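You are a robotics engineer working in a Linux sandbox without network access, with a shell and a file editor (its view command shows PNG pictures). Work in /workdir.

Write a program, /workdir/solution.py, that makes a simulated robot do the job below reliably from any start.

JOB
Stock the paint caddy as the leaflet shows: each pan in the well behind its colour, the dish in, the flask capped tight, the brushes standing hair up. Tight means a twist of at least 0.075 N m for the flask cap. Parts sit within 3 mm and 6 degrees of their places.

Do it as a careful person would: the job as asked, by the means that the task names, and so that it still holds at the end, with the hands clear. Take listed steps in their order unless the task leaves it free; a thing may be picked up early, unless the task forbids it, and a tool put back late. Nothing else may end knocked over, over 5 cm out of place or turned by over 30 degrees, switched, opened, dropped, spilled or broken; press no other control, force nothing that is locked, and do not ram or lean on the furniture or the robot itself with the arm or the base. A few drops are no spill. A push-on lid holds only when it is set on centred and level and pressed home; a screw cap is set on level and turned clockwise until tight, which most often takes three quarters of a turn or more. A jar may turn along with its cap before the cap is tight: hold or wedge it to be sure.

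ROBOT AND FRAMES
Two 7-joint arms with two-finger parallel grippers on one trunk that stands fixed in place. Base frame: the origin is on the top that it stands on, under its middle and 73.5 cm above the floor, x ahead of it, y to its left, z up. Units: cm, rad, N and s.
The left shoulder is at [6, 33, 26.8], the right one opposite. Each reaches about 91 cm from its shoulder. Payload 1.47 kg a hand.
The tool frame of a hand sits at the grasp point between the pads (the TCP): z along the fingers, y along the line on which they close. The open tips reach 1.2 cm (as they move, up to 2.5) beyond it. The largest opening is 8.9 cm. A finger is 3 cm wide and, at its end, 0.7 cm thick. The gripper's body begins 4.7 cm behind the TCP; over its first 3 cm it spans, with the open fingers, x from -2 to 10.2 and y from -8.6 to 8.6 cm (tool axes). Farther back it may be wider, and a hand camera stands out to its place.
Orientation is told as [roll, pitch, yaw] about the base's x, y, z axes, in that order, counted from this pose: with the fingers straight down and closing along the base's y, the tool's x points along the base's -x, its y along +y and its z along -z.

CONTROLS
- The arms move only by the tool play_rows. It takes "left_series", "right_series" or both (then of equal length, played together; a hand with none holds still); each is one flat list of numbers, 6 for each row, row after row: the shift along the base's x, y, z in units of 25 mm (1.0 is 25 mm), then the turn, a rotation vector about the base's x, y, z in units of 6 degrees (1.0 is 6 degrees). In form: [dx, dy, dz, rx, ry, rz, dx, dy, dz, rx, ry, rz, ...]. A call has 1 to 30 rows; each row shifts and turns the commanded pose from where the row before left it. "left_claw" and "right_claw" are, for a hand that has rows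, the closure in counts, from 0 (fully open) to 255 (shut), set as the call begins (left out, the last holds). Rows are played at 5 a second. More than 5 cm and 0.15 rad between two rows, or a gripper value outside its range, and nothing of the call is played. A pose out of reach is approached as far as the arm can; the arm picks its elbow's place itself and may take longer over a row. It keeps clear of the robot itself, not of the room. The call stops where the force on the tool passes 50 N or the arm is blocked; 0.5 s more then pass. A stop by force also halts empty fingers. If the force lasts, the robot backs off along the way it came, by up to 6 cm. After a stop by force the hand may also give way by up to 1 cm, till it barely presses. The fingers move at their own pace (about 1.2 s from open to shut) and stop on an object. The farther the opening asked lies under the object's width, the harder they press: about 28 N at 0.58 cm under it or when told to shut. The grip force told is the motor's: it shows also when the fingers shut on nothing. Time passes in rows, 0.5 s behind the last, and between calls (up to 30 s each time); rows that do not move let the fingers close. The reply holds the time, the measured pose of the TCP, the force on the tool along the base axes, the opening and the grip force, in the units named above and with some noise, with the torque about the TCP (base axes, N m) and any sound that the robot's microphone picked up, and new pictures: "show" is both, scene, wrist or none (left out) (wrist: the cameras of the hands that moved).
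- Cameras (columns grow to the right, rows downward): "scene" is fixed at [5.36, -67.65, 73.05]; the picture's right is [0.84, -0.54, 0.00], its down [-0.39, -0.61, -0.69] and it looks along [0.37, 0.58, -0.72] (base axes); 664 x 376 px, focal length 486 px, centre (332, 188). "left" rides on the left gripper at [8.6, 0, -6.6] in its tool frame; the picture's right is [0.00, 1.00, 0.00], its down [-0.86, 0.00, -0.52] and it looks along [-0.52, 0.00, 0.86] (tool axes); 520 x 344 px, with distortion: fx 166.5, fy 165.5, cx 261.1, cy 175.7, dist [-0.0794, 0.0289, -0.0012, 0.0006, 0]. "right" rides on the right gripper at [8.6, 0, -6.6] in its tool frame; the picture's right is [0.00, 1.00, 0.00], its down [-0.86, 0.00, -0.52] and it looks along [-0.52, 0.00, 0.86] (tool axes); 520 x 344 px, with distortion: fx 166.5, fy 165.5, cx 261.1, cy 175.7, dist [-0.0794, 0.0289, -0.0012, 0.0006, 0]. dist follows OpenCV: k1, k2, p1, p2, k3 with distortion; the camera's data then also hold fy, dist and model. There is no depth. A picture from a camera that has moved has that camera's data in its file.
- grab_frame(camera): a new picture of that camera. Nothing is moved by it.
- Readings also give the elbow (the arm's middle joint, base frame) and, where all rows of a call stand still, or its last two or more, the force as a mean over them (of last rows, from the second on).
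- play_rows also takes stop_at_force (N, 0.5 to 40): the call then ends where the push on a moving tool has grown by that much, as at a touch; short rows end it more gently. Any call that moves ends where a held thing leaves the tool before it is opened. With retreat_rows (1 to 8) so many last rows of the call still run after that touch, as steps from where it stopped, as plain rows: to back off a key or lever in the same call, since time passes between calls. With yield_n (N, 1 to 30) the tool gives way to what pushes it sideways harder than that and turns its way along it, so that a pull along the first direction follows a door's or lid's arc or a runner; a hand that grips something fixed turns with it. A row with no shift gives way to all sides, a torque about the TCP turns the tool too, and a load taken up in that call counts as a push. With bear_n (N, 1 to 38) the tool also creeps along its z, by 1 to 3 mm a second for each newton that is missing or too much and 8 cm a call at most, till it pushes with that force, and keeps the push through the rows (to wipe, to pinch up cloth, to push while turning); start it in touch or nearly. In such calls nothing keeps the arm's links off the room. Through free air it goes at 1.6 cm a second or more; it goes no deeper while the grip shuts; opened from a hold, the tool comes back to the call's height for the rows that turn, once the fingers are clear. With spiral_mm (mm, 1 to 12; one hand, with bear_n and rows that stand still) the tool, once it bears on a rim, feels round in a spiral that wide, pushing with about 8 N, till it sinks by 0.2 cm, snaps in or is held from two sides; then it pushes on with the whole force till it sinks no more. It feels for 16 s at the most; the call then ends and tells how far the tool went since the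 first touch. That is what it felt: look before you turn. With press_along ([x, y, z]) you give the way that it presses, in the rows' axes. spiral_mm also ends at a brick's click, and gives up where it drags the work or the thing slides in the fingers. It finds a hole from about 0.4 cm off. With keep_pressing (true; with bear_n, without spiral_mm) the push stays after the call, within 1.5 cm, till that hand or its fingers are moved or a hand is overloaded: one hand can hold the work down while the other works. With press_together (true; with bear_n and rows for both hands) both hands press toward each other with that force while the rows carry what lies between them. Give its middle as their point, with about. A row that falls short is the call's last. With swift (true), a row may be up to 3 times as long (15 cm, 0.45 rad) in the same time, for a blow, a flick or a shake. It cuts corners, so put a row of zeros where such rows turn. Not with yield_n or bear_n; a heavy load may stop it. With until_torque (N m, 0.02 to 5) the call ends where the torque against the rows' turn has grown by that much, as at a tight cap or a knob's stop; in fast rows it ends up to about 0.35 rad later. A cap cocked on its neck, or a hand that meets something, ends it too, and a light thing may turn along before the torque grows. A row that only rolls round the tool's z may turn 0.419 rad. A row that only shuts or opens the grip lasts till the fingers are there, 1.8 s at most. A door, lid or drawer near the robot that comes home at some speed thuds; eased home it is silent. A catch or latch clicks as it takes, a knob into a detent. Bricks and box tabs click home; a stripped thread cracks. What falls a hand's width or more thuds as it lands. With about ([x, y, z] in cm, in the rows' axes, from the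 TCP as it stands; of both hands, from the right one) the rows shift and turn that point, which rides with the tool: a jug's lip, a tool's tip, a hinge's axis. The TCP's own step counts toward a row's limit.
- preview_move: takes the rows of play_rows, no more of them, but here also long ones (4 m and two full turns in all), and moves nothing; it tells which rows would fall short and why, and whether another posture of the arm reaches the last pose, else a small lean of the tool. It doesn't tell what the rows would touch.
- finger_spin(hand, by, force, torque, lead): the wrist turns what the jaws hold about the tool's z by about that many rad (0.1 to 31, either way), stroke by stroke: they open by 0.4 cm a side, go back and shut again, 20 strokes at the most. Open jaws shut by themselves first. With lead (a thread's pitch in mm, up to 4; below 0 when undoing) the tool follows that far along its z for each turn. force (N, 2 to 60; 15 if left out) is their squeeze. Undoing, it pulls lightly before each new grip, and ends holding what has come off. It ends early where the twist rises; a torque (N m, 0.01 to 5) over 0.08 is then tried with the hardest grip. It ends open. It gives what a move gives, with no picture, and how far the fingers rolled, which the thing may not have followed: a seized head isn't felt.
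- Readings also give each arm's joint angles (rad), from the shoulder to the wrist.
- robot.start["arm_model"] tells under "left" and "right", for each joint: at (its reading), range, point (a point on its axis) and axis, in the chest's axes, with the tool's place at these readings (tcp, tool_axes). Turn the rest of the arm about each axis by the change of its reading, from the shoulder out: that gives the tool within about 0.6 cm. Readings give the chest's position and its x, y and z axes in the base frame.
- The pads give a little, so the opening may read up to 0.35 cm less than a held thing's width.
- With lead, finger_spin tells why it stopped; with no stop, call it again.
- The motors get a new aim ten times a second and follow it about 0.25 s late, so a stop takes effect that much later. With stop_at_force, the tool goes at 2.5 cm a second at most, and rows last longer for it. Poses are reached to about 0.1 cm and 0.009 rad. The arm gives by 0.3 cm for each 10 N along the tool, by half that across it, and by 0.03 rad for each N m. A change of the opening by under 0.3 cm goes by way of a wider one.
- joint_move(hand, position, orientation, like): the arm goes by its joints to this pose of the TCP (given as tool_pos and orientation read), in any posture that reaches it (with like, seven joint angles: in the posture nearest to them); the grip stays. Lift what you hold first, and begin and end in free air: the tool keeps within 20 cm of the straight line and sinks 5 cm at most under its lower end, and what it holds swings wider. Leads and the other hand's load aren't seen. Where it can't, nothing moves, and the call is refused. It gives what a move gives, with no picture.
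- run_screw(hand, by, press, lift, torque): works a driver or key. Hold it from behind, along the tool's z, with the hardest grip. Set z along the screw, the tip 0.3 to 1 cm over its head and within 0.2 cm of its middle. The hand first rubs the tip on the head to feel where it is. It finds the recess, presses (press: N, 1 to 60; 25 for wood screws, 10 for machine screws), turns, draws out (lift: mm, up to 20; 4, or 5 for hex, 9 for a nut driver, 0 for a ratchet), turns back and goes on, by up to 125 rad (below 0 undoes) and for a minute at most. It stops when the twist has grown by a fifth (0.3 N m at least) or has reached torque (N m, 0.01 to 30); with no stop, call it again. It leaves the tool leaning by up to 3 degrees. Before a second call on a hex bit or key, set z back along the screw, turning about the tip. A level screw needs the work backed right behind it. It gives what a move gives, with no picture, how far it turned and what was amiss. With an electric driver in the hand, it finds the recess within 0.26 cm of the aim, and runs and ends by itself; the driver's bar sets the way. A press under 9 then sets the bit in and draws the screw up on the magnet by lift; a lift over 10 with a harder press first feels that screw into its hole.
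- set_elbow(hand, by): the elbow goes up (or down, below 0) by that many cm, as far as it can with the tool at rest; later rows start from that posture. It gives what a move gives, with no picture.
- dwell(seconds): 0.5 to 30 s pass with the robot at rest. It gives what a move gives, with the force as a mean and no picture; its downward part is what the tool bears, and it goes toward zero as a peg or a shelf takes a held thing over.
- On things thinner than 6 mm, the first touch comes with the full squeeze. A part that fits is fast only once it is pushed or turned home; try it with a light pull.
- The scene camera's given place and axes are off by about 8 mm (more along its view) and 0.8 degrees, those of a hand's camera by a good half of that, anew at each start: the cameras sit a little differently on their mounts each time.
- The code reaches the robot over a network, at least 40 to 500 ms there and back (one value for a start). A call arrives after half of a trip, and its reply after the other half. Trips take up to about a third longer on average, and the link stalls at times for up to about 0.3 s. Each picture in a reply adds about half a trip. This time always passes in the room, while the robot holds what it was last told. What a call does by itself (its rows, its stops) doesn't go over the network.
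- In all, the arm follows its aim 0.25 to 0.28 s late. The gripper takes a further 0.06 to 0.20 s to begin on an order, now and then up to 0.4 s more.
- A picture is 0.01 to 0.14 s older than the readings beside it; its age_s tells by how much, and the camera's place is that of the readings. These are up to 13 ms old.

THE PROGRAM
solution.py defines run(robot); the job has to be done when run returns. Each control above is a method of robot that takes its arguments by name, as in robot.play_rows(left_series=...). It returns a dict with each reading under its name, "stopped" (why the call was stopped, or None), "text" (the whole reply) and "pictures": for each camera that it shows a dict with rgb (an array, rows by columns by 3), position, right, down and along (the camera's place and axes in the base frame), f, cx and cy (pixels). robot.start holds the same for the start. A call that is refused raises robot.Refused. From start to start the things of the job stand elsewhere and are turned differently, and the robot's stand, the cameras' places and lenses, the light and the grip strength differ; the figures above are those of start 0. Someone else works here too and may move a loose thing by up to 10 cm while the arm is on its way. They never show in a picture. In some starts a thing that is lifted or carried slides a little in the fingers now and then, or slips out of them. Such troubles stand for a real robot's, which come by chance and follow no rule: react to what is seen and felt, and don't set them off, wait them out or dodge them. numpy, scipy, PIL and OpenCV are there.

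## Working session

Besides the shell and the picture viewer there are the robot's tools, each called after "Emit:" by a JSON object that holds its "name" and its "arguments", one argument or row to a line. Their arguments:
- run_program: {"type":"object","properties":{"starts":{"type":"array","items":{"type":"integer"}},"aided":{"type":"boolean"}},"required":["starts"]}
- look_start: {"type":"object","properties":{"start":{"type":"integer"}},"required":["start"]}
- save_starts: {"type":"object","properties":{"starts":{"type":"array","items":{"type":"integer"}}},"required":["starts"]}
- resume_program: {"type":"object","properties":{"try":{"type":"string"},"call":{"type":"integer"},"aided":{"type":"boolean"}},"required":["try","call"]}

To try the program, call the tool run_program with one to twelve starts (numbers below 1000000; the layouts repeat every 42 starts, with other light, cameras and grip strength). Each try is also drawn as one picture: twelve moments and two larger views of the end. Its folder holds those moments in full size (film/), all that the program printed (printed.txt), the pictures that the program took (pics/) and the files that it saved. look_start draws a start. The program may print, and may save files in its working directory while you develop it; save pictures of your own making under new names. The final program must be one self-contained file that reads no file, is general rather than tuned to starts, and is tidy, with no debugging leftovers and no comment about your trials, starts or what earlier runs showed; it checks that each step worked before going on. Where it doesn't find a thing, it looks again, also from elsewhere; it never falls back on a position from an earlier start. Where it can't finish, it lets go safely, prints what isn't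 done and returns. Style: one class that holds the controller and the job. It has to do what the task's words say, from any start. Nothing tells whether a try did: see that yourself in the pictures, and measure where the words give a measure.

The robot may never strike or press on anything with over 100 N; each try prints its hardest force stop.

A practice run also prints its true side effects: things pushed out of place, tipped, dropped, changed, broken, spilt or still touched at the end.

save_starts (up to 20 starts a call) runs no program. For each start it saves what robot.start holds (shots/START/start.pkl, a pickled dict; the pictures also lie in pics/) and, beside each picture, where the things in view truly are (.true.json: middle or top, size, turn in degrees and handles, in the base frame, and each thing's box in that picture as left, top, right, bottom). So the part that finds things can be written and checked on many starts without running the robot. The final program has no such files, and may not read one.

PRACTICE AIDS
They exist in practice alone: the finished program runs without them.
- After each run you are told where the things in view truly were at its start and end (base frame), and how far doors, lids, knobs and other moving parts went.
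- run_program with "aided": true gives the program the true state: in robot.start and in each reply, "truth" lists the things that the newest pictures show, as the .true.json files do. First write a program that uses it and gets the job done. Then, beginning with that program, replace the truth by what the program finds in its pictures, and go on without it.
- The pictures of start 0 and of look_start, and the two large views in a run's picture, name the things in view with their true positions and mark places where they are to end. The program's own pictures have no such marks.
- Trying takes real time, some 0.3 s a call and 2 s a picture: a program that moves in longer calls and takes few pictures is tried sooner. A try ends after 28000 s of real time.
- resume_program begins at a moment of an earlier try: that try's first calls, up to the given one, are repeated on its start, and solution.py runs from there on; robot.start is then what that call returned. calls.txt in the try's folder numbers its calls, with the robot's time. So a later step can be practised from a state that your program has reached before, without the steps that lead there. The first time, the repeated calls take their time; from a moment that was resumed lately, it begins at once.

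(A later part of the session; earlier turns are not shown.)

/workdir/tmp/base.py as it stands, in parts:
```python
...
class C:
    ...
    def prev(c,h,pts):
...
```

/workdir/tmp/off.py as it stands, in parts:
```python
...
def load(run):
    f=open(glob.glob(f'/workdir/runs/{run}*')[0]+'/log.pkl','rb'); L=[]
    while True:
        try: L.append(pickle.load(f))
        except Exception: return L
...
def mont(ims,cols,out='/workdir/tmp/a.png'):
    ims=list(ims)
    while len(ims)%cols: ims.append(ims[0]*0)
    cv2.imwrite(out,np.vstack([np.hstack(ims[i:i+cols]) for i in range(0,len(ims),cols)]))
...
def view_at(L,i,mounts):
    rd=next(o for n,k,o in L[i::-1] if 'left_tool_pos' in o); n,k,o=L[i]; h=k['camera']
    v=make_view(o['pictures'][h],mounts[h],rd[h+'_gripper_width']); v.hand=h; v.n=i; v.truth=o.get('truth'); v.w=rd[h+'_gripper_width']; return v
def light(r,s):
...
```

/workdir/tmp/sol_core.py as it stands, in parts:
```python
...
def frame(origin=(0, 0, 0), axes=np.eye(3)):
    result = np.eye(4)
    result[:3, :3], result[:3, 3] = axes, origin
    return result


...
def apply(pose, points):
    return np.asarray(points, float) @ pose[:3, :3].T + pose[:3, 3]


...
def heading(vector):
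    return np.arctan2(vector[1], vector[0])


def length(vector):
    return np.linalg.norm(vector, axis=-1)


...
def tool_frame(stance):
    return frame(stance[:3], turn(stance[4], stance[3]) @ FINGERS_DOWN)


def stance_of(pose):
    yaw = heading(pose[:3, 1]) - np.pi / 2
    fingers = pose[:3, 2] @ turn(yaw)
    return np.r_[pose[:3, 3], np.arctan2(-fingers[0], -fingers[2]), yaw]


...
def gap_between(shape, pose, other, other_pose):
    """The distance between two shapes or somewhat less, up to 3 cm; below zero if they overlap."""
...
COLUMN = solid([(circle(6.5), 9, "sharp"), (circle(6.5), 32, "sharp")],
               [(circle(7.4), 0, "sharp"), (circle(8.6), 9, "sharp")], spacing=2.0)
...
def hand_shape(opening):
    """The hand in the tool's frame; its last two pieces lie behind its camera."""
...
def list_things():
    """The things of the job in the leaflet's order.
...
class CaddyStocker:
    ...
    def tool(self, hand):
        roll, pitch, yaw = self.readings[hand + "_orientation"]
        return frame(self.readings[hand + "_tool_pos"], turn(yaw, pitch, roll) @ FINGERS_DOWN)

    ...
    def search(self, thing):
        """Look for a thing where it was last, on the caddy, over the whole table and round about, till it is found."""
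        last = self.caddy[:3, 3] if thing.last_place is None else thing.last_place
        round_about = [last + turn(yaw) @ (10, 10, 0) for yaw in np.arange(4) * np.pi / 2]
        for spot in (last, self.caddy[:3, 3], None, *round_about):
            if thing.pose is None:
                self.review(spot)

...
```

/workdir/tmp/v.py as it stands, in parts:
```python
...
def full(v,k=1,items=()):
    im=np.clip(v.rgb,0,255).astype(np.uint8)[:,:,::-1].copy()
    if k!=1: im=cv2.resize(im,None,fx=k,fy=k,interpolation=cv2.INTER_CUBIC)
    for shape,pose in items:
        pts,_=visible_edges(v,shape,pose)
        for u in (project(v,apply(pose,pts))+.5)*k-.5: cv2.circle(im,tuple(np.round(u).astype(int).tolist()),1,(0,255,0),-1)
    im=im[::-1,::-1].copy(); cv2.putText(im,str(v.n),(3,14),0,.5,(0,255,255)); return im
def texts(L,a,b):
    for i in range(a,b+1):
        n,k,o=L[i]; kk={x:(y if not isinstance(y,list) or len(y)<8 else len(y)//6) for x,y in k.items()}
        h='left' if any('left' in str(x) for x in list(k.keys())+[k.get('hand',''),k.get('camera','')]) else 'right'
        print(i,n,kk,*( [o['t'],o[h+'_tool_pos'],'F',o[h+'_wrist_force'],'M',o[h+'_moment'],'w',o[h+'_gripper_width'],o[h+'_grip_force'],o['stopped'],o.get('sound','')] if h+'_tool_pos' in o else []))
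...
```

```bash
cd /workdir/tmp; python3 - <<'EOF'
from off import *
import re,itertools
RS,out=pickle.load(open('../runs/017_start57/prev.pkl','rb'))
for b,op,yaw,p,z,rep in out:
    t=rep['text']; m=re.search(r'\(row (\d+): (.*?);.*short by ([\d.]+)',t); n=int(m[1])
    if 'body' not in m[2] or n<3 or p not in(-.5,-.3,.75,1.07): continue
    r=RS[n-2]+float(m[3]); T=tool_frame(np.array([r,0,z,p,yaw])); H=hand_shape(op)
    P=apply(T,np.vstack([H.points])); pc=H.piece; R=length(P[:,:2]); o=[]
    for name,ids in (('tip',(0,3)),('fing',(1,4)),('knuck',(2,5)),('palm',(6,)),('cam',(7,)),('wrist',(8,))):
        k=np.isin(pc,ids); i=np.flatnonzero(k)[R[k].argmin()]; o.append('%s %4.1f@%4.1f'%(name,R[i],P[i,2]))
    print('%4.1f %3.1f %3.1f %5.2f r%.1f'%(b,op,yaw,p,r),*o,'gap %.2f'%gap_between(H,T,COLUMN,frame()))
EOF
```

```text
 0.6 3.4 0.0  0.75 r10.2 tip  7.7@ 2.4 fing  8.3@ 3.2 knuck 10.3@ 5.3 palm 11.7@ 7.8 cam  6.5@14.3 wrist 13.1@10.7 gap -0.10
 0.6 3.4 0.0  1.07 r10.8 tip  8.2@ 3.0 fing  9.0@ 3.5 knuck 11.6@ 4.9 palm 13.7@ 6.8 cam 10.8@14.5 wrist 15.9@ 9.0 gap 0.31
 0.6 3.4 0.5  0.75 r10.8 tip  7.3@ 2.4 fing  7.8@ 3.2 knuck  9.6@ 5.3 palm 10.8@ 7.8 cam  6.6@14.6 wrist 12.3@10.7 gap -0.03
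 0.6 3.4 0.5  1.07 r11.3 tip  7.8@ 3.0 fing  8.4@ 3.5 knuck 10.8@ 4.9 palm 12.7@ 6.8 cam 10.4@14.5 wrist 14.9@ 9.0 gap -0.19
 0.6 3.4 1.0  0.75 r11.3 tip  8.0@ 2.2 fing  7.9@ 3.4 knuck  8.4@ 6.4 palm  8.6@ 8.1 cam  7.7@14.6 wrist  9.8@10.7 gap -0.06
 0.6 3.4 1.0  1.07 r11.6 tip  8.2@ 2.7 fing  8.2@ 3.1 knuck  9.3@ 5.1 palm 10.0@ 6.4 cam  9.7@14.2 wrist 12.0@ 9.0 gap 0.25
 0.6 3.4 1.6  0.75 r13.8 tip 11.4@ 1.3 fing 10.9@ 1.3 knuck  7.9@ 7.6 palm  8.6@ 8.1 cam 11.4@16.2 wrist  8.9@11.0 gap -0.58
 0.6 3.4 1.6  1.07 r13.1 tip 10.7@ 1.1 fing 10.2@ 0.9 knuck  7.8@ 6.3 palm  8.4@ 7.0 cam 10.7@14.2 wrist  9.3@ 8.7 gap -0.02
 0.6 3.4 2.1 -0.50 r12.2 tip  9.0@ 2.3 fing  8.8@ 3.0 knuck  8.4@ 8.1 palm  8.4@ 8.4 cam 15.0@10.2 wrist  8.8@11.6 gap -0.22
 0.6 3.4 2.1 -0.30 r12.9 tip  9.8@ 1.7 fing  9.5@ 2.6 knuck  8.2@ 8.1 palm  8.3@ 8.3 cam 14.4@11.3 wrist  8.2@11.6 gap -0.10
 0.6 3.4 2.6 -0.50 r10.8 tip  7.6@ 1.8 fing  7.8@ 2.7 knuck  9.1@ 5.6 palm  9.6@ 8.1 cam 16.0@10.6 wrist 10.3@11.2 gap -0.23
 0.6 3.4 2.6 -0.30 r10.7 tip  7.8@ 1.7 fing  7.9@ 2.2 knuck  8.5@ 5.4 palm  8.6@ 8.0 cam 14.4@11.6 wrist  8.6@11.2 gap 0.03
 0.6 3.4 3.1 -0.50 r9.9 tip  7.7@ 1.8 fing  8.1@ 2.7 knuck  9.5@ 5.3 palm 10.2@ 8.1 cam 16.2@10.6 wrist 10.9@11.2 gap -0.06
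 0.6 3.4 3.1 -0.30 r10.2 tip  8.3@ 1.3 fing  8.5@ 2.2 knuck  9.4@ 5.1 palm  9.5@ 8.0 cam 14.9@11.6 wrist  9.6@11.2 gap 0.62
 0.6 3.4 3.7 -0.50 r10.5 tip  7.3@ 1.8 fing  7.5@ 2.7 knuck  8.8@ 5.6 palm  9.4@ 8.1 cam 15.7@10.6 wrist 10.1@11.2 gap -0.09
 0.6 3.4 3.7 -0.30 r10.9 tip  8.0@ 1.7 fing  8.1@ 2.2 knuck  8.7@ 5.4 palm  8.8@ 8.0 cam 14.6@11.6 wrist  8.8@11.2 gap 0.23
 0.6 3.4 4.2 -0.50 r11.1 tip  7.9@ 2.3 fing  7.7@ 3.0 knuck  7.4@ 8.1 palm  7.4@ 8.4 cam 14.0@10.2 wrist  7.8@11.6 gap -0.19
 0.6 3.4 4.2 -0.30 r12.9 tip  9.8@ 1.7 fing  9.5@ 2.6 knuck  8.2@ 8.1 palm  8.3@ 8.3 cam 14.4@11.3 wrist  8.2@11.6 gap -0.10
 0.6 3.4 4.7 -0.50 r14.4 tip 12.0@ 0.5 fing 11.5@ 5.1 knuck  8.2@ 8.2 palm  8.8@10.5 cam 13.6@10.2 wrist  9.0@11.6 gap -0.11
 0.6 3.4 4.7  0.75 r14.7 tip 12.3@ 1.3 fing 11.8@ 1.3 knuck  8.8@ 7.6 palm  9.5@ 8.7 cam 12.3@16.2 wrist  9.7@11.0 gap 0.29
 0.6 3.4 4.7  1.07 r14.3 tip 11.9@ 1.1 fing 11.4@ 0.9 knuck  8.9@ 6.3 palm  9.5@ 7.0 cam 11.9@14.2 wrist 10.3@ 8.7 gap 0.52
 0.6 3.4 5.2  0.75 r11.4 tip  8.1@ 2.2 fing  8.0@ 3.4 knuck  8.5@ 6.4 palm  8.7@ 8.1 cam  7.8@14.6 wrist  9.8@10.7 gap 0.04
 0.6 3.4 5.2  1.07 r11.3 tip  7.9@ 2.7 fing  7.9@ 3.1 knuck  9.0@ 5.1 palm  9.8@ 6.4 cam  9.4@14.2 wrist 11.8@ 9.0 gap -0.05
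 0.6 3.4 5.8  0.75 r11.1 tip  7.6@ 2.4 fing  8.1@ 3.2 knuck  9.9@ 5.3 palm 11.1@ 7.8 cam  6.9@14.6 wrist 12.5@10.7 gap -0.24
 0.6 3.4 5.8  1.07 r11.6 tip  8.1@ 3.0 fing  8.7@ 3.5 knuck 11.1@ 4.9 palm 12.9@ 6.8 cam 10.7@14.5 wrist 15.2@ 9.0 gap 0.10
 0.6 3.4 6.3  0.75 r10.2 tip  7.7@ 2.4 fing  8.3@ 3.2 knuck 10.3@ 5.3 palm 11.7@ 7.8 cam  6.5@14.3 wrist 13.1@10.7 gap -0.10
 0.6 3.4 6.3  1.07 r10.8 tip  8.2@ 3.0 fing  9.0@ 3.5 knuck 11.6@ 4.9 palm 13.7@ 6.8 cam 10.8@14.5 wrist 15.9@ 9.0 gap 0.31
-0.9 3.4 0.5  0.75 r10.6 tip  7.2@ 2.4 fing  7.6@ 3.2 knuck  9.5@ 5.3 palm 10.8@ 7.8 cam  6.4@14.3 wrist 12.2@10.7 gap -0.18
-0.9 3.4 0.5  1.07 r11.1 tip  7.6@ 3.0 fing  8.2@ 3.5 knuck 10.6@ 4.9 palm 12.6@ 6.8 cam 10.3@14.5 wrist 14.9@ 9.0 gap -0.38
-0.9 3.4 1.6 -0.50 r13.8 tip 11.4@ 0.5 fing 10.9@ 5.1 knuck  7.6@ 8.2 palm  8.2@10.5 cam 13.1@10.2 wrist  8.4@11.6 gap -0.19
-0.9 3.4 1.6  0.75 r14.4 tip 12.0@ 1.3 fing 11.5@ 1.3 knuck  8.5@ 7.6 palm  9.2@ 8.7 cam 12.0@16.2 wrist  9.5@11.0 gap 0.00
-0.9 3.4 1.6  1.07 r14.1 tip 11.7@ 1.1 fing 11.2@ 0.9 knuck  8.7@ 6.3 palm  9.3@ 7.0 cam 11.7@14.2 wrist 10.1@ 8.7 gap 0.35
-0.9 3.4 2.4 -0.50 r10.3 tip  7.0@ 2.3 fing  7.0@ 3.0 knuck  7.9@ 5.6 palm  8.1@ 8.1 cam 14.8@10.6 wrist  8.8@11.2 gap -0.41
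-0.9 3.4 2.4 -0.30 r11.3 tip  8.1@ 1.7 fing  8.1@ 2.6 knuck  8.3@ 7.0 palm  8.1@ 8.3 cam 14.2@11.6 wrist  8.1@11.6 gap -0.25
-0.9 3.4 3.1 -0.50 r9.5 tip  7.3@ 1.8 fing  7.7@ 2.7 knuck  9.1@ 5.3 palm  9.8@ 8.1 cam 15.8@10.6 wrist 10.5@11.2 gap -0.44
-0.9 3.4 3.1 -0.30 r10.1 tip  8.2@ 1.3 fing  8.4@ 2.2 knuck  9.3@ 5.1 palm  9.4@ 8.0 cam 14.8@11.6 wrist  9.5@11.2 gap 0.52
-0.9 3.4 3.9 -0.50 r10.7 tip  7.4@ 2.3 fing  7.4@ 3.0 knuck  8.2@ 5.6 palm  8.4@ 8.1 cam 15.1@10.6 wrist  9.0@11.2 gap -0.12
-0.9 3.4 3.9 -0.30 r11.8 tip  8.6@ 1.7 fing  8.5@ 2.6 knuck  8.7@ 7.0 palm  8.4@ 8.3 cam 14.6@11.6 wrist  8.4@11.6 gap -0.05
-0.9 3.4 4.7 -0.50 r14.5 tip 12.0@ 0.5 fing 11.6@ 5.1 knuck  8.4@ 8.2 palm  8.9@10.5 cam 13.8@10.2 wrist  9.1@11.6 gap -0.00
-0.9 3.4 4.7  0.75 r13.4 tip 11.0@ 1.3 fing 10.5@ 5.1 knuck  7.5@ 7.6 palm  8.2@ 8.7 cam 11.0@16.2 wrist  8.5@11.0 gap -0.09
-0.9 3.4 4.7  1.07 r12.4 tip 10.0@ 1.1 fing  9.5@ 4.7 knuck  7.1@ 6.3 palm  7.7@ 7.0 cam 10.0@14.2 wrist  8.6@ 8.7 gap -0.06
-0.9 3.4 5.8  0.75 r10.0 tip  6.6@ 2.4 fing  7.0@ 3.2 knuck  9.0@ 5.3 palm 10.3@ 7.8 cam  5.8@14.3 wrist 11.8@10.7 gap -0.06
-0.9 3.4 5.8  1.07 r10.8 tip  7.3@ 3.0 fing  7.9@ 3.5 knuck 10.4@ 4.9 palm 12.4@ 6.8 cam 10.0@14.5 wrist 14.7@ 9.0 gap -0.12
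 0.0 3.4 0.5  0.75 r11.2 tip  7.8@ 2.4 fing  8.2@ 3.2 knuck 10.1@ 5.3 palm 11.3@ 7.8 cam  7.0@14.3 wrist 12.7@10.7 gap -0.12
 0.0 3.4 0.5  1.07 r11.8 tip  8.3@ 3.0 fing  8.9@ 3.5 knuck 11.3@ 4.9 palm 13.2@ 6.8 cam 11.0@14.5 wrist 15.5@ 9.0 gap 0.32
 0.0 3.4 1.6  0.75 r14.6 tip 12.2@ 1.3 fing 11.7@ 1.3 knuck  8.7@ 7.6 palm  9.4@ 8.7 cam 12.2@16.2 wrist  9.6@11.0 gap 0.19
 0.0 3.4 1.6  1.07 r14.1 tip 11.7@ 1.1 fing 11.2@ 0.9 knuck  8.7@ 6.3 palm  9.3@ 7.0 cam 11.7@14.2 wrist 10.1@ 8.7 gap 0.35
 0.0 3.4 2.4 -0.50 r11.2 tip  7.9@ 2.3 fing  7.9@ 3.0 knuck  8.8@ 5.6 palm  8.9@ 8.1 cam 15.6@10.6 wrist  9.5@11.2 gap -0.00
 0.0 3.4 2.4 -0.30 r11.4 tip  8.2@ 1.7 fing  8.2@ 2.6 knuck  8.4@ 7.0 palm  8.2@ 8.3 cam 14.3@11.6 wrist  8.1@11.6 gap -0.23
 0.0 3.4 3.1 -0.50 r9.9 tip  7.7@ 1.8 fing  8.1@ 2.7 knuck  9.5@ 5.3 palm 10.2@ 8.1 cam 16.2@10.6 wrist 10.9@11.2 gap -0.06
 0.0 3.4 3.1 -0.30 r10.3 tip  8.4@ 1.3 fing  8.6@ 2.2 knuck  9.5@ 5.1 palm  9.6@ 8.0 cam 15.0@11.6 wrist  9.7@11.2 gap 0.71
 0.0 3.4 3.9 -0.50 r11.3 tip  8.0@ 2.3 fing  8.0@ 3.0 knuck  8.8@ 5.6 palm  8.9@ 8.1 cam 15.6@10.6 wrist  9.5@11.2 gap 0.08
 0.0 3.4 3.9 -0.30 r11.7 tip  8.5@ 1.7 fing  8.4@ 2.6 knuck  8.6@ 7.0 palm  8.3@ 8.3 cam 14.5@11.6 wrist  8.3@11.6 gap -0.12
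 0.0 3.4 4.7 -0.50 r15.1 tip 12.6@ 0.5 fing 12.2@ 5.1 knuck  8.9@ 8.2 palm  9.5@10.5 cam 14.3@10.2 wrist  9.7@11.6 gap 0.32
 0.0 3.4 4.7  0.75 r14.7 tip 12.3@ 1.3 fing 11.8@ 5.1 knuck  8.7@ 7.6 palm  9.4@ 8.7 cam 12.3@16.2 wrist  9.7@10.4 gap 0.24
 0.0 3.4 4.7  1.07 r14.2 tip 11.8@ 1.1 fing 11.3@ 4.7 knuck  8.7@ 6.3 palm  9.3@ 7.0 cam 11.8@14.2 wrist 10.1@ 8.7 gap 0.36
 0.0 3.4 5.8  0.75 r11.2 tip  7.8@ 2.4 fing  8.2@ 3.2 knuck 10.1@ 5.3 palm 11.4@ 7.8 cam  7.0@14.3 wrist 12.8@10.7 gap -0.11
 0.0 3.4 5.8  1.07 r11.7 tip  8.2@ 3.0 fing  8.8@ 3.5 knuck 11.3@ 4.9 palm 13.2@ 6.8 cam 10.9@14.5 wrist 15.5@ 9.0 gap 0.23
 0.6 8.8 0.0  0.75 r9.8 tip  9.2@ 3.3 fing  9.8@ 4.3 knuck 11.5@ 6.4 palm 11.3@ 7.8 cam  6.1@14.3 wrist 12.7@10.7 gap -0.40
 0.6 8.8 0.0  1.07 r9.1 tip  8.7@ 3.2 fing  9.4@ 3.7 knuck 11.8@ 5.6 palm 12.0@ 6.8 cam  9.1@14.5 wrist 14.2@ 9.0 gap 0.64
 0.6 8.8 0.5  0.75 r10.9 tip  7.5@ 3.3 fing  8.2@ 4.0 knuck 10.2@ 6.2 palm 10.9@ 7.8 cam  6.7@14.6 wrist 12.4@10.7 gap -0.35
 0.6 8.8 0.5  1.07 r10.8 tip  7.5@ 3.6 fing  8.4@ 4.1 knuck 11.0@ 5.5 palm 12.2@ 6.8 cam  9.9@14.5 wrist 14.5@ 9.0 gap -0.33
 0.6 8.8 1.0  0.75 r13.3 tip  8.1@ 3.0 fing  8.2@ 4.3 knuck  9.2@ 6.4 palm 10.4@ 8.1 cam  9.6@14.6 wrist 11.5@10.7 gap 0.04
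 0.6 8.8 1.0  1.07 r13.2 tip  8.0@ 3.2 fing  8.2@ 3.7 knuck 10.0@ 5.6 palm 11.4@ 6.4 cam 11.3@14.2 wrist 13.3@ 8.7 gap -0.03
 0.6 8.8 1.6  0.75 r14.7 tip  9.6@ 1.4 fing  9.1@ 5.4 knuck  6.6@ 8.6 palm  9.5@ 8.7 cam 12.3@16.2 wrist  9.7@11.0 gap -0.41
 0.6 8.8 1.6  1.07 r14.0 tip  8.9@ 2.4 fing  8.4@ 2.4 knuck  6.9@ 7.0 palm  9.2@ 7.0 cam 11.6@14.2 wrist 10.0@ 8.7 gap -0.29
 0.6 8.8 2.1 -0.50 r13.4 tip  8.2@ 3.3 fing  8.1@ 4.1 knuck  8.6@ 7.7 palm  9.5@ 8.4 cam 16.1@10.2 wrist  9.9@11.6 gap 0.01
 0.6 8.8 2.1 -0.30 r13.5 tip  8.3@ 2.9 fing  8.1@ 3.7 knuck  7.6@ 9.3 palm  8.8@ 8.3 cam 14.9@11.3 wrist  8.8@11.6 gap -0.45
 0.6 8.8 2.6 -0.50 r11.8 tip  8.3@ 2.9 fing  8.8@ 3.7 knuck 10.2@ 6.4 palm 10.5@ 8.1 cam 17.0@10.6 wrist 11.2@11.2 gap 0.40
 0.6 8.8 2.6 -0.30 r11.6 tip  8.3@ 2.4 fing  8.5@ 3.4 knuck  9.4@ 6.2 palm  9.4@ 8.0 cam 15.2@11.6 wrist  9.4@11.2 gap 0.50
 0.6 8.8 3.1 -0.50 r9.0 tip  8.5@ 3.3 fing  8.9@ 4.1 knuck 10.0@ 6.6 palm  9.3@ 8.1 cam 15.3@10.6 wrist 10.0@11.2 gap 0.54
 0.6 8.8 3.1 -0.30 r10.2 tip  9.6@ 2.9 fing  9.8@ 3.7 knuck 10.5@ 7.1 palm  9.5@ 8.0 cam 14.9@11.6 wrist  9.6@11.2 gap 1.04
 0.6 8.8 3.7 -0.50 r10.6 tip  7.2@ 2.9 fing  7.7@ 3.7 knuck  9.1@ 6.4 palm  9.5@ 8.1 cam 15.8@10.6 wrist 10.1@11.2 gap -0.53
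 0.6 8.8 3.7 -0.30 r10.9 tip  7.6@ 2.4 fing  7.9@ 3.4 knuck  8.8@ 6.2 palm  8.8@ 8.0 cam 14.6@11.6 wrist  8.8@11.2 gap -0.03
 0.6 8.8 4.2 -0.50 r13.1 tip  7.9@ 3.3 fing  7.8@ 4.1 knuck  8.3@ 7.7 palm  9.2@ 8.4 cam 15.8@10.2 wrist  9.7@11.6 gap -0.03
 0.6 8.8 4.2 -0.30 r13.2 tip  8.0@ 2.9 fing  7.8@ 3.7 knuck  7.4@ 9.3 palm  8.5@ 8.3 cam 14.7@11.3 wrist  8.5@11.6 gap -0.41
 0.6 8.8 4.7  1.07 r15.2 tip 10.1@ 2.4 fing  9.6@ 2.4 knuck  7.9@ 7.0 palm 10.3@ 7.0 cam 12.8@14.2 wrist 11.1@ 8.7 gap -0.16
 0.6 8.8 5.2  0.75 r13.5 tip  8.3@ 3.0 fing  8.3@ 4.3 knuck  9.4@ 6.4 palm 10.6@ 8.1 cam  9.8@14.6 wrist 11.7@11.0 gap 0.24
 0.6 8.8 5.2  1.07 r13.5 tip  8.3@ 3.2 fing  8.5@ 3.7 knuck 10.2@ 5.6 palm 11.7@ 6.4 cam 11.6@14.2 wrist 13.6@ 8.7 gap 0.27
 0.6 8.8 5.8  0.75 r12.0 tip  8.5@ 3.3 fing  9.1@ 4.0 knuck 11.1@ 6.2 palm 11.9@ 7.8 cam  7.8@14.6 wrist 13.3@10.7 gap 0.59
 0.6 8.8 5.8  1.07 r11.8 tip  8.5@ 3.6 fing  9.3@ 4.1 knuck 11.9@ 5.5 palm 13.1@ 6.8 cam 10.9@14.5 wrist 15.4@ 9.0 gap 0.53
 0.6 8.8 6.3  0.75 r9.6 tip  9.0@ 3.3 fing  9.6@ 4.3 knuck 11.3@ 6.4 palm 11.1@ 7.8 cam  5.9@14.3 wrist 12.5@10.7 gap -0.06
 0.6 8.8 6.3  1.07 r9.1 tip  8.7@ 3.2 fing  9.4@ 3.7 knuck 11.8@ 5.6 palm 12.0@ 6.8 cam  9.1@14.5 wrist 14.2@ 9.0 gap 0.64
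```

```bash
cd /workdir; grep -A48 "PLAN black brush" runs/018_start57/printed.txt | head -75 | sed 's/array(//g' | cut -c1-200; echo; grep -A9 "PLAN black brush" runs/016_start57/printed.txt | head -20 | sed 's/array(//g' | cut -c1-200
```

```text
[402 765s] PLAN black brush ('left', [29.95, -0.41,  3.84, -0.5 ,  3.21]), 1.1, 2.5, '') dt 0.8
[410 783s]   again black brush ok 1 [34.77 20.79  1.89] d [0.   0.12] sc 0.51 miss 0.17 []
[413 787s]   hold A [0.24 0.01] -0.0 deg sc 0.52 
[417 797s]   hold B [0.01 0.13] -0.1 deg sc 0.26 
[420 803s]   lower FAILED err [ 0.09 -0.14  2.07] pitch 1.07 PRESS 
[423 804s]   hold B [-0.02 -0.03] 0.2 deg sc 0.25 
[426 810s]   lower FAILED err [0.1  0.   2.07] pitch 1.07 PRESS 
[429 812s]   hold B [-0.01  0.04] 0.0 deg sc 0.25 
[432 818s]   lower FAILED err [-0.03 -0.14  2.07] pitch 1.07 PRESS 
[435 820s]   hold B [ 0.   -0.05] -0.0 deg sc 0.25 
[438 826s]   lower FAILED err [ 0.17 -0.07  2.  ] pitch 1.07 PRESS 
[441 827s]   hold B [ 0.01 -0.05] -0.1 deg sc 0.25 
[444 833s]   lower FAILED err [ 0.04 -0.12  1.88] pitch 1.07 PRESS 
[447 835s]   hold B [ 0.   -0.07] -0.0 deg sc 0.25 
[450 841s]   lower FAILED err [ 0.01 -0.16  1.77] pitch 1.07 PRESS 
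[453 842s]   hold B [ 0.01 -0.  ] -0.1 deg sc 0.26 
[456 848s]   lower FAILED err [0.03 0.02 1.73] pitch 1.07 PRESS 
[459 850s]   hold B [0.   0.03] -0.0 deg sc 0.25 
[462 856s]   lower FAILED err [ 0.12 -0.03  1.71] pitch 1.07 PRESS 
[463 857s]   put FAILED w 1.07 None
   REFUSED joint_move it found no way there; nothing moved
[468 873s]   travel FAILED left [ 33.5  -32.5    4.59  -0.5    0.  ] [ 33.47 -32.61   8.1   -0.49   0.  ] None None
   REFUSED joint_move it found no way there; nothing moved
[474 890s]   hold B [-0.    0.11] -0.1 deg sc 0.30 
[476 893s]   lower True err [ 0.09 -0.05 -0.06] pitch -0.50  e force on the tool changed by as much
[479 897s]   SET ASIDE
[479 897s] PLAN black brush ('left', [71.58, -1.2 ,  3.21, -0.5 ,  5.39]), 1.1, 2.5, '') dt 1.4
[484 908s]   again black brush ok 1 [ 32.78 -32.36   0.56] d [0.23 0.17] sc 0.43 miss 0.09 []
[487 912s]   hold A [ 0.02 -0.02] 0.2 deg sc 0.45 
   REFUSED joint_move it found no way there; nothing moved
[493 928s]   hold B [-0.01 -0.03] 0.1 deg sc 0.46 
[495 933s]   lower True err [ 0.03 -0.01  0.08] pitch 1.06  he force on the tool changed by as muc
[499 936s]   placed black brush True 1 off 1.07 sc 0.63 miss 0.17 seat [29.58 -6.28  8.6 ] []
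[499 936s] PLAN blue brush ('left', [31.23, -0.64,  3.8 , -0.5 ,  3.44]), 0.9, 2.3, '') dt 0.9
[504 951s]   again blue brush ok 1 [32.39 14.    1.86] d [0.03 0.07] sc 0.59 miss 0.19 []
[507 955s]   hold A [0.01 0.  ] -0.0 deg sc 0.57 
[511 965s]   hold B [-0.    0.07] 0.0 deg sc 0.50 
[513 970s]   lower True err [0.02 0.04 0.11] pitch 1.07  he force on the tool changed by as muc
[517 974s]   placed blue brush True 1 off 0.43 sc 0.61 miss 0.32 seat [30.05 -0.3   8.6 ] []
[517 974s] PLAN red brush ('left', [30.36, -0.52,  3.67, -0.5 ,  3.32]), 0.7, 2.1, '') dt 0.9
[522 988s]   again red brush ok 1 [33.56 17.41  1.73] d [-0.04 -0.  ] sc 0.56 miss 0.21 [([33.5, 17.4, 1.8], -109.0, 90)]
[525 992s]   hold A [-0.04 -0.04] 0.3 deg sc 0.49 ('true-est', [0.12, 0.02, 0.03]), 90)
[529 1002s]   hold B [0.04 0.11] -0.4 deg sc 0.49 ('true-est', [-0.06,  0.08, -0.2 ]), 1)
[531 1007s]   lower True err [-0.06 -0.03  0.17] pitch 1.07  he force on the tool changed by as muc
[535 1010s]   placed red brush True 1 off 0.21 sc 0.61 miss 0.27 seat [30.48  5.64  8.6 ] [([30.4, 5.7, 8.6], -167.0, 0)]
[550 1035s]   placed brown pan UNSEATED 4 off 0.17 sc 0.44 miss 0.10 seat [20.19 -1.24  2.92] [([20.2, -1.3, 2.9], 86.0, 0)]
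[550 1035s]   placed green pan UNSEATED 4 off 0.17 sc 0.42 miss 0.11 seat [20.64  4.34  2.92] [([20.7, 4.4, 2.9], 86.0, 0)]
[550 1035s] REVIEW [23.95 -4.37  0.  ] changed [('green pan', ([20.74,  4.27,  3.51]), (86.6, 'tilt', 0.0)), np.False_, [([20.7, 4.4, 2.9], 86.0, 0)])] missing [] dt 61.5
[550 1035s] PLAN green pan ('right', [40.09,  1.19,  5.97,  0.  ,  0.32]), 3.2, 4.6, '') dt 1.2
[558 1078s]   again green pan ok 1 [20.58  3.94  3.51] d [-0.16 -0.33] sc 0.50 miss 0.29 [([20.7, 4.4, 2.9], 86.0, 0)]
[562 1085s]   pick FAILED w 4.56 [20.64  3.84  9.49] None
[577 1107s]   placed red pan UNSEATED 4 off 0.19 sc 0.43 miss 0.05 seat [26.    1.1   2.92] [([26.1, 1.1, 2.9], 86.0, 0)]
[577 1107s] REVIEW [20.58  3.94  3.51] changed [('red pan', ([25.85,  1.13,  3.52]), (88.5, 'tilt', 0.0)), np.False_, [([26.1, 1.1, 2.9], 86.0, 0)]), ('green pan', ([20.64,  4.39,  3.52]), (84.3, 'til
[577 1107s] PLAN green pan ('right', [40.18,  1.2 ,  5.97,  0.  ,  3.42]), 3.2, 4.6, '') dt 1.0
[582 1146s]   again green pan ok 1 [20.71  4.77  3.51] d [0.07 0.37] sc 0.49 miss 0.21 [([20.6, 4.4, 2.9], 86.0, 0)]
[586 1152s]   pick FAILED w 4.61 [20.61  4.81  9.5 ] None
[602 1173s]   placed orange pan UNSEATED 4 off 0.23 sc 0.38 miss 0.07 seat [26.21  3.88  2.92] [([26.2, 3.8, 2.9], 85.0, 0)]
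[602 1173s] REVIEW [20.71  4.77  3.51] changed [('orange pan', ([26.03,  3.91,  3.51]), (88.6, 'tilt', 0.0)), np.False_, [([26.2, 3.8, 2.9], 85.0, 0)])] missing [] dt 34.3
[602 1173s] PLAN green pan ('right', [40.31,  1.2 ,  6.3 , -0.3 ,  3.44]), 3.2, 4.6, '') dt 1.7
[607 1211s]   again green pan ok 1 [20.69  5.08  3.51] d [-0.01  0.64] sc 0.53 miss 0.20 [([20.7, 4.3, 2.9], 86.0, 0)]
[611 1218s]   pick FAILED w 4.58 [20.66  6.26  9.75] None
[629 1244s]   caddy UNTRACKED ([23.94, -4.36,  0.  ]), -94.6)
[641 1263s] CADDY left {} 4 ([23.25, -4.27,  0.  ]), -91.7, 'tilt', 0.0) [-0.404, -0.221, -0.482, -0.001, -0.004, 0.004]
[641 1263s] REVIEW [20.69  5.08  3.51] changed [('red pan', ([25.07,  1.25,  3.51]), (87.6, 'tilt', 0.0)), np.False_, [([25.1, 1.3, 2.9], 88.0, 0)]), ('orange pan', ([25.2 ,  3.9 ,  3.51]), (89.0, 'ti
[641 1263s] PLAN green pan ('right', [39.77,  1.22,  6.39, -0.5 ,  3.42]), 3.2, 4.6, '') dt 4.0
[651 1303s]   again green pan LOST 1 [19.52  4.26  3.51] d [0. 0.] sc 0.34 miss 0.31 [([19.5, 4.3, 2.9], 88.0, 0)]
[651 1303s]   pick FAILED w 4.58 [19.58  5.99  9.33] None
[667 1323s]   caddy True ([23.24, -4.27,  0.  ]), -91.7)
[667 1323s]   placed green pan True 4 off 0.14 sc 0.44 miss 0.03 seat [19.49  4.24  2.92] [([19.5, 4.3, 2.9], 88.0, 0)]
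[667 1323s] REVIEW [19.52  4.26  3.51] changed [('green pan', ([19.49,  4.24,  2.92]), (-91.7, 'tilt', 0.0)), True, [([19.5, 4.3, 2.9], 88.0, 0)])] missing [] dt 16.2
[667 1323s] PLAN red pan ('right', [38.17,  1.08,  6.65, -0.3 ,  5.78]), 2.0, 5.0, ('STAGE', [ 32.5, -32.5]))) dt 94.8
[674 1369s]   again red pan ok 1 [24.41  0.66  3.51] d [-0.44 -0.59] sc 0.35 miss 0.10 [([25.1, 1.3, 2.9], 88.0, 0)]
[678 1376s]   pick FAILED w 5.11 [22.66 -0.57  9.87] None
[694 1395s]   placed grey pan UNSEATED 4 off 0.19 sc 0.38 miss 0.01 seat [19.24 -4.17  2.92] [([19.3, -4.2, 2.9], 88.0, 0)]
[694 1395s]   placed green pan UNSEATED 4 off 0.18 sc 0.40 miss 0.01 seat [19.49  4.23  2.92] [([19.5, 4.3, 2.9], 88.0, 0)]

[584 1128s] PLAN black brush ('left', [29.95, -0.41,  3.82, -0.5 ,  3.22]), 1.1, np.float64(2.5), '') dt 0.4
[592 1146s]   again black brush ok [34.75 20.79  1.87] d [-0.02  0.09] sc 0.55 miss 0.17 []
[595 1150s]   hold A [ 0.1  -0.04] 0.4 deg sc 0.52 
[599 1160s]   hold B [0.01 0.05] -0.1 deg sc 0.27 
[599 1160s]   caddy True ([23.84, -4.4 ,  0.  ]), -95.4)
[603 1181s]   lower False err [-0.16 -0.16  1.54] pitch 1.07 SPIRAL 
[606 1183s]   hold B [ 0.01 -0.24] -0.1 deg sc 0.34 
[610 1204s]   lower True err [ 0.25 -0.29  0.55] pitch 1.07 SPIRAL  sank and bears again, or is held from
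[614 1207s]   placed black brush False 1 off 0.95 lean 3.2 sc 0.63 seat [29.38 -6.43  8.6 ] []
[614 1207s] PLAN blue brush ('left', [31.27, -0.64,  3.78, -0.5 ,  3.44]), 0.9, np.float64(2.3), '') dt 0.4
```

```bash
cd /workdir; sed -n '/PLAN orange/,/PLAN yellow/p' runs/018_start63/printed.txt | head -40 | sed 's/array(//g' | cut -c1-200; cd tmp;  python3 - <<'EOF'
from v import *
L,E,m,G=light('018',57); texts(L,405,426)
EOF
```

```text
[144 242s] PLAN orange pan ('right', [13.47,  1.2 ,  3.59, -0.5 ,  3.01]), 3.2, 5.4, '') dt 3.3
[152 261s]   again orange pan ok 1 [ 10.73 -20.48   0.71] d [-0.1   0.09] sc 0.48 miss 0.11 [([10.7, -20.5, 0.7], -102.0, 0)]
[155 265s]   hold A [0.02 0.  ] 0.0 deg sc 0.24 ('true-est', [ 0.06, -0.03,  0.  ]), 0)
[160 274s]   hold B [-0.    0.01] 0.0 deg sc 0.24 ('true-est', [ 0.15, -0.03,  0.03]), 0)
[162 277s]   lower True err [-0.02  0.01  0.02] pitch -0.50  he force on the tool changed by as muc
[164 279s]   SET ASIDE
[164 279s] PLAN orange pan ('right', [26.71,  0.13,  3.17,  0.  ,  3.01]), 3.2, 4.6, '') dt 0.5
[168 285s]   again orange pan ok 1 [ 32.62 -29.46   0.72] d [0.13 0.04] sc 0.32 miss 0.23 [([32.4, -29.5, 0.7], -162.0, 0)]
[171 289s]   hold A [-0.11  0.  ] -0.0 deg sc 0.24 ('true-est', [ 0.38,  0.03, -0.02]), 0)
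[173 290s]   hold B [-0.    0.03] 0.0 deg sc 0.18 ('true-est', [ 0.36, -0.01,  0.01]), 0)
[175 293s]   lower True err [-0.02  0.03  0.04] pitch -0.00  he force on the tool changed by as muc
[177 295s]   SET ASIDE
[177 295s] PLAN orange pan ('right', [26.72,  0.13,  3.17,  0.  ,  3.01]), 3.2, 4.6, '') dt 0.5
[182 302s]   again orange pan ok 1 [ 32.49 -29.44   0.72] d [-0.    0.03] sc 0.33 miss 0.23 [([32.2, -29.5, 0.7], -166.0, 0)]
[185 306s]   hold A [0.13 0.  ] 0.0 deg sc 0.24 ('true-est', [ 0.2 ,  0.02, -0.01]), 0)
[187 307s]   hold B [-0.    0.03] -0.0 deg sc 0.21 ('true-est', [ 0.17,  0.03, -0.04]), 1)
[189 310s]   lower True err [0.04 0.06 0.06] pitch -0.00  he force on the tool changed by as muc
[191 312s]   SET ASIDE
[191 312s] PLAN orange pan ('right', [26.77,  0.13,  3.18,  0.  ,  3.01]), 3.2, 4.6, '') dt 0.5
[196 319s]   again orange pan ok 1 [ 32.46 -29.54   0.72] d [-0.08 -0.09] sc 0.44 miss 0.23 [([32.4, -29.4, 0.7], -167.0, 0)]
[199 323s]   hold A [-0.01 -0.  ] -0.0 deg sc 0.51 ('true-est', [ 0.09, -0.06,  0.01]), 0)
[203 328s]   hold B [-0.    0.09] -0.0 deg sc 0.40 ('true-est', [-0.01,  0.01, -0.1 ]), 0)
[205 331s]   lower True err [-0.01  0.02  0.08] pitch 0.00  he force on the tool changed by as muc
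[208 334s]   placed orange pan True 1 off 0.10 sc 0.46 miss 0.27 seat [30.56  4.49  2.92] [([30.6, 4.5, 2.9], -90.0, 0)]
[208 334s] PLAN yellow pan ('right', [40.15,  0.4 ,  3.17,  0.  ,  0.7 ]), 3.2, 4.6, '') dt 0.5
[1000 2177s] PLAN orange pan ('right', [47.01,  1.02,  7.05,  0.9 ,  0.52]), 3.2, 3.9, '') dt 61.7
[1004 2212s]   travel FAILED right [30.73  9.77  9.22  0.9   1.54] [33.3   5.7  21.01  0.45 -4.63] None None
[1004 2212s]   pick FAILED w 3.92 [33.3   5.71 21.02] None
[1017 2232s] REVIEW [30.59  4.66  4.34] changed [] missing ['blue pan'] dt 24.7
[1017 2232s] PLAN orange pan ('right', [46.77,  1.02,  6.84,  1.07,  0.51]), 3.2, 3.9, '') dt 74.2
[1017 2232s]   travel FAILED right [30.77  9.82  8.52  1.07  1.53] [33.33  8.85 21.    0.45 -4.59] None None
[1017 2232s]   pick FAILED w 8.89 [33.37  8.88 20.98] None
[1029 2280s] REVIEW [30.56  4.65  4.34] changed [] missing ['blue pan'] dt 26.4
[1029 2280s] PLAN orange pan ('right', [45.01,  0.99,  7.14,  0.  ,  5.28]), 2.0, 3.4, ('STAGE', [ 32.5, -29.5]))) dt 96.2
[1038 2329s]   again orange pan ok 1 [30.    4.66  4.34] d [-0.57 -0.05] sc 0.33 miss 0.22 [([30.6, 4.5, 2.9], -90.0, 0)]
[1042 2335s]   pick FAILED w 3.42 [29.99  4.6  10.73] None
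[1058 2354s] REVIEW [30.    4.66  4.34] changed [('orange pan', ([30.57,  4.47,  4.34]), (90.4, 'tilt', 0.0)), np.False_, [([30.6, 4.5, 2.9], -90.0, 0)])] missing ['blue pan'] dt 26.5
[1058 2354s] PLAN orange pan ('right', [44.77,  0.99,  7.48, -0.3 ,  5.3 ]), 2.0, 3.4, ('STAGE', [ 32.5, -29.5]))) dt 97.0
[1066 2401s]   again orange pan LOST 1 [30.57  4.47  4.34] d [0. 0.] sc 0.15 miss 0.37 [([30.6, 4.5, 2.9], -90.0, 0)]
[1066 2401s]   pick FAILED w 3.32 [29.58  4.35 10.77] None
405 joint_move {'hand': 'right', 'position': [24.59385886284427, -59.039296153259954, 28.0], 'orientation': [0.0, 0.0, 1.0500000000000007], 'like': [-0.9501326587975809, -0.543790290066249, 0.0, 2.391760503042358, 3.991944785853041e-05, 1.2935840228940991, 1.1414329321829504]} 771.6 [24.62, -58.96, 27.93] F [-0.1, -0.3, -1.0] M [-0.01, -0.02, -0.01] w 8.89 0.1 None 
406 play_rows {'left_series': 2} 772.6 [35.98, 33.0, 26.9] F [-0.5, -1.0, -0.1] M [-0.01, -0.02, -0.01] w 8.9 0.0 None 
407 play_rows {'left_series': 2, 'left_claw': 183} 774.5 [35.96, 33.0, 26.92] F [-0.5, -0.3, -0.1] M [0.0, 0.03, 0.01] w 2.49 0.1 None 
408 joint_move {'hand': 'left', 'position': [35.091311583498765, 20.627710996578966, 19.0], 'orientation': [0.0, -0.5, 2.8088687012799687], 'like': [0.3833415610794153, -0.05010067760332085, 0.0, 2.1930238697911415, 0.02434332299515371, 1.498161176413075, 0.04265563512250603]} 777.1 [35.12, 20.59, 18.99] F [-0.3, -1.4, -0.6] M [0.03, 0.03, -0.02] w 2.49 0.0 None 
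409 play_rows {'left_series': 5, 'stop_at_force': 10} 782.6 [34.89, 20.54, 6.92] F [-0.2, 0.1, 0.8] M [-0.03, -0.01, 0.02] w 2.49 0.1 None 
410 grab_frame {'camera': 'left'}
411 play_rows {'left_series': 2, 'stop_at_force': 6} 785.0 [33.57, 21.11, 3.83] F [0.0, 0.1, 0.1] M [0.03, 0.01, -0.02] w 2.49 0.0 None 
412 play_rows {'left_series': 2, 'left_claw': 255} 786.7 [33.59, 21.15, 3.84] F [-0.3, -0.3, -0.1] M [0.05, -0.01, -0.02] w 1.07 24.7 None 
413 grab_frame {'camera': 'left'}
414 play_rows {'left_series': 7} 789.1 [33.4, 21.17, 19.2] F [0.4, 0.1, 0.2] M [-0.03, 0.03, -0.01] w 1.07 24.6 None 
415 joint_move {'hand': 'left', 'position': [29.709013564432638, -4.422505735321039, 19.0], 'orientation': [0.0, 1.0714821077188728, 1.4907505042013858], 'like': [0.7357475330060051, -0.2249410967056277, 0.0, 2.6643982469664946, 1.71265531948999, 0.7795937174750922, -2.3256357596407127]} 793.0 [29.69, -4.39, 19.02] F [-0.5, 0.2, -0.5] M [0.02, 0.01, 0.02] w 1.05 24.8 None 
416 play_rows {'left_series': 3, 'stop_at_force': 10} 796.6 [29.75, -4.25, 11.39] F [0.3, 0.3, 0.0] M [-0.01, 0.01, 0.0] w 1.05 25.0 None 
417 grab_frame {'camera': 'left'}
418 play_rows {'left_series': [-0.0030615576833071144, -0.013291309347879476, -0.4599044557416647, -0.016714333452096608, -0.0032380565963215572, 0.006002417640218909], 'stop_at_force': 10} 798.1 [29.82, -4.24, 10.17] F [0.4, -0.8, -0.5] M [-0.02, 0.05, -0.04] w 1.05 25.2 None 
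419 play_rows {'left_series': 14, 'stop_at_force': 3} 799.8 [29.8, -4.39, 9.62] F [0.1, 0.6, 0.2] M [0.02, 0.04, 0.01] w 1.07 24.7 stopped in row 4 (left hand): the force on the tool changed by as much as was asked; the commanded pose now lies on the row's line, as far along as the tool got 
420 play_rows {'left_series': 11, 'bear_n': 8, 'press_along': [0, 0, -1]} 802.6 [29.8, -4.56, 9.55] F [-1.8, -0.9, 6.5] M [-0.1, 0.06, 0.0] w 1.07 24.8 None 
421 play_rows {'left_series': [0.0, 0.0, 0.7044595274984516, 0.005785121032604931, 0.07204884437953281, -4.314800045006172e-07]} 803.5 [29.75, -4.47, 10.91] F [0.1, -0.1, 1.0] M [0.0, 0.03, 0.02] w 1.07 24.8 None 
422 play_rows {'left_series': [-0.026177217064861223, 0.03750685534938718, 0.026633402507870586, 0.021589497685185175, 0.0028250784333013735, 0.017413643306205037]} 804.4 [29.77, -4.39, 11.02] F [0.3, 0.5, 0.0] M [0.01, 0.03, 0.0] w 1.07 24.7 None 
423 grab_frame {'camera': 'left'}
424 play_rows {'left_series': [-0.008180632066280679, -0.004477796788169996, -0.3655296066989898, 0.01249080659880373, -0.02564155370333886, -0.01980430833982397], 'stop_at_force': 10} 805.9 [29.75, -4.41, 10.11] F [0.2, -0.6, 0.1] M [0.02, 0.03, -0.01] w 1.07 24.8 None 
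425 play_rows {'left_series': 14, 'stop_at_force': 3} 807.4 [29.77, -4.39, 9.61] F [0.1, 0.6, 0.5] M [0.0, -0.02, 0.01] w 1.07 25.3 stopped in row 4 (left hand): the force on the tool changed by as much as was asked; the commanded pose now lies on the row's line, as far along as the tool got 
426 play_rows {'left_series': 11, 'bear_n': 8, 'press_along': [0, 0, -1]} 810.3 [29.81, -4.42, 9.58] F [-0.4, 0.6, 6.7] M [-0.04, 0.02, 0.02] w 1.07 25.1 None 
```

```bash
cd /workdir/tmp;  python3 - <<'EOF'
from v import *
L,E,m,G=light('018',57); T={t.name:t for t in list_things()}; t=T['black brush']; ims=[]
for e in E:
    if e[1]=='hold' and e[0] in (413,417):
        v=view_at(L,e[0],m); ims+=[full(v,1.6),full(v,1.6,[(t.shape,v.tool@e[4])])]
mont(ims,2)
L,E,m,G=light('018',63); texts(L,152,156); texts(L,168,171); texts(L,182,185); texts(L,196,199)
for i in (152,155,160,168,171,182,185,196,199): print(i,[(x['centre'],x['yaw']) for x in L[i][2]['truth'] if 'orange' in x['name']], np.degrees(stance_of(view_at(L,i,m).tool)[4]).round(1))
for e in E:
    if e[1]=='again' and 150<e[0]<200: print(e[0],np.degrees(heading(e[3][:,0])),np.degrees(heading(e[4][:,0])))
EOF
```

```text
152 grab_frame {'camera': 'right'}
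153 play_rows {'right_series': 2, 'stop_at_force': 6} 263.0 [10.77, -20.35, 3.64] F [-0.3, -0.5, -1.1] M [0.01, 0.03, 0.02] w 5.4 0.0 None 
154 play_rows {'right_series': 2, 'right_claw': 255} 264.6 [10.77, -20.35, 3.65] F [-0.8, 0.1, 0.1] M [0.0, -0.01, -0.03] w 3.66 26.0 None 
155 grab_frame {'camera': 'right'}
156 play_rows {'right_series': 3} 266.2 [10.78, -20.53, 10.89] F [0.4, -0.1, -0.6] M [0.01, 0.0, -0.04] w 3.66 25.9 None 
168 grab_frame {'camera': 'right'}
169 play_rows {'right_series': 2, 'stop_at_force': 6} 287.2 [32.69, -29.55, 3.2] F [0.1, 0.0, -0.8] M [0.01, 0.0, 0.01] w 4.52 0.1 None 
170 play_rows {'right_series': 2, 'right_claw': 255} 289.0 [32.71, -29.54, 3.23] F [-1.2, -0.4, -0.5] M [-0.02, -0.01, 0.02] w 3.54 25.5 None 
171 grab_frame {'camera': 'right'}
182 grab_frame {'camera': 'right'}
183 play_rows {'right_series': 2, 'stop_at_force': 6} 304.2 [32.5, -29.48, 3.17] F [0.3, 0.2, 0.4] M [0.0, 0.0, 0.02] w 4.64 0.0 None 
184 play_rows {'right_series': 2, 'right_claw': 255} 306.0 [32.5, -29.48, 3.18] F [0.6, 0.6, -0.2] M [-0.02, -0.02, -0.03] w 3.56 25.7 None 
185 grab_frame {'camera': 'right'}
196 grab_frame {'camera': 'right'}
197 play_rows {'right_series': 3, 'stop_at_force': 6} 321.0 [32.43, -29.53, 3.21] F [0.1, 0.0, -0.6] M [0.03, 0.01, 0.02] w 4.63 0.1 None 
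198 play_rows {'right_series': 2, 'right_claw': 255} 322.7 [32.42, -29.53, 3.22] F [0.1, 0.2, 0.2] M [0.04, 0.02, 0.0] w 3.25 25.3 None 
199 grab_frame {'camera': 'right'}
152 [([10.7, -20.5, 0.7], -102.0)] -119.0
155 [([10.7, -20.5, 0.7], -102.0)] -120.2
160 [([32.6, -29.4, 2.2], -162.0)] -179.9
168 [([32.4, -29.5, 0.7], -162.0)] -180.1
171 [([32.4, -29.6, 0.7], -163.0)] -176.7
182 [([32.2, -29.5, 0.7], -166.0)] -180.0
185 [([32.2, -29.5, 0.7], -166.0)] -179.2
196 [([32.4, -29.4, 0.7], -167.0)] -179.9
199 [([32.4, -29.5, 0.7], -169.0)] -170.6
152 78.37151563148778 77.10495812668124
168 0.09125238708595351 3.1971999754901956
182 0.023339230104891848 0.8936029061376055
196 -0.02259527670542332 9.363486725479772
```

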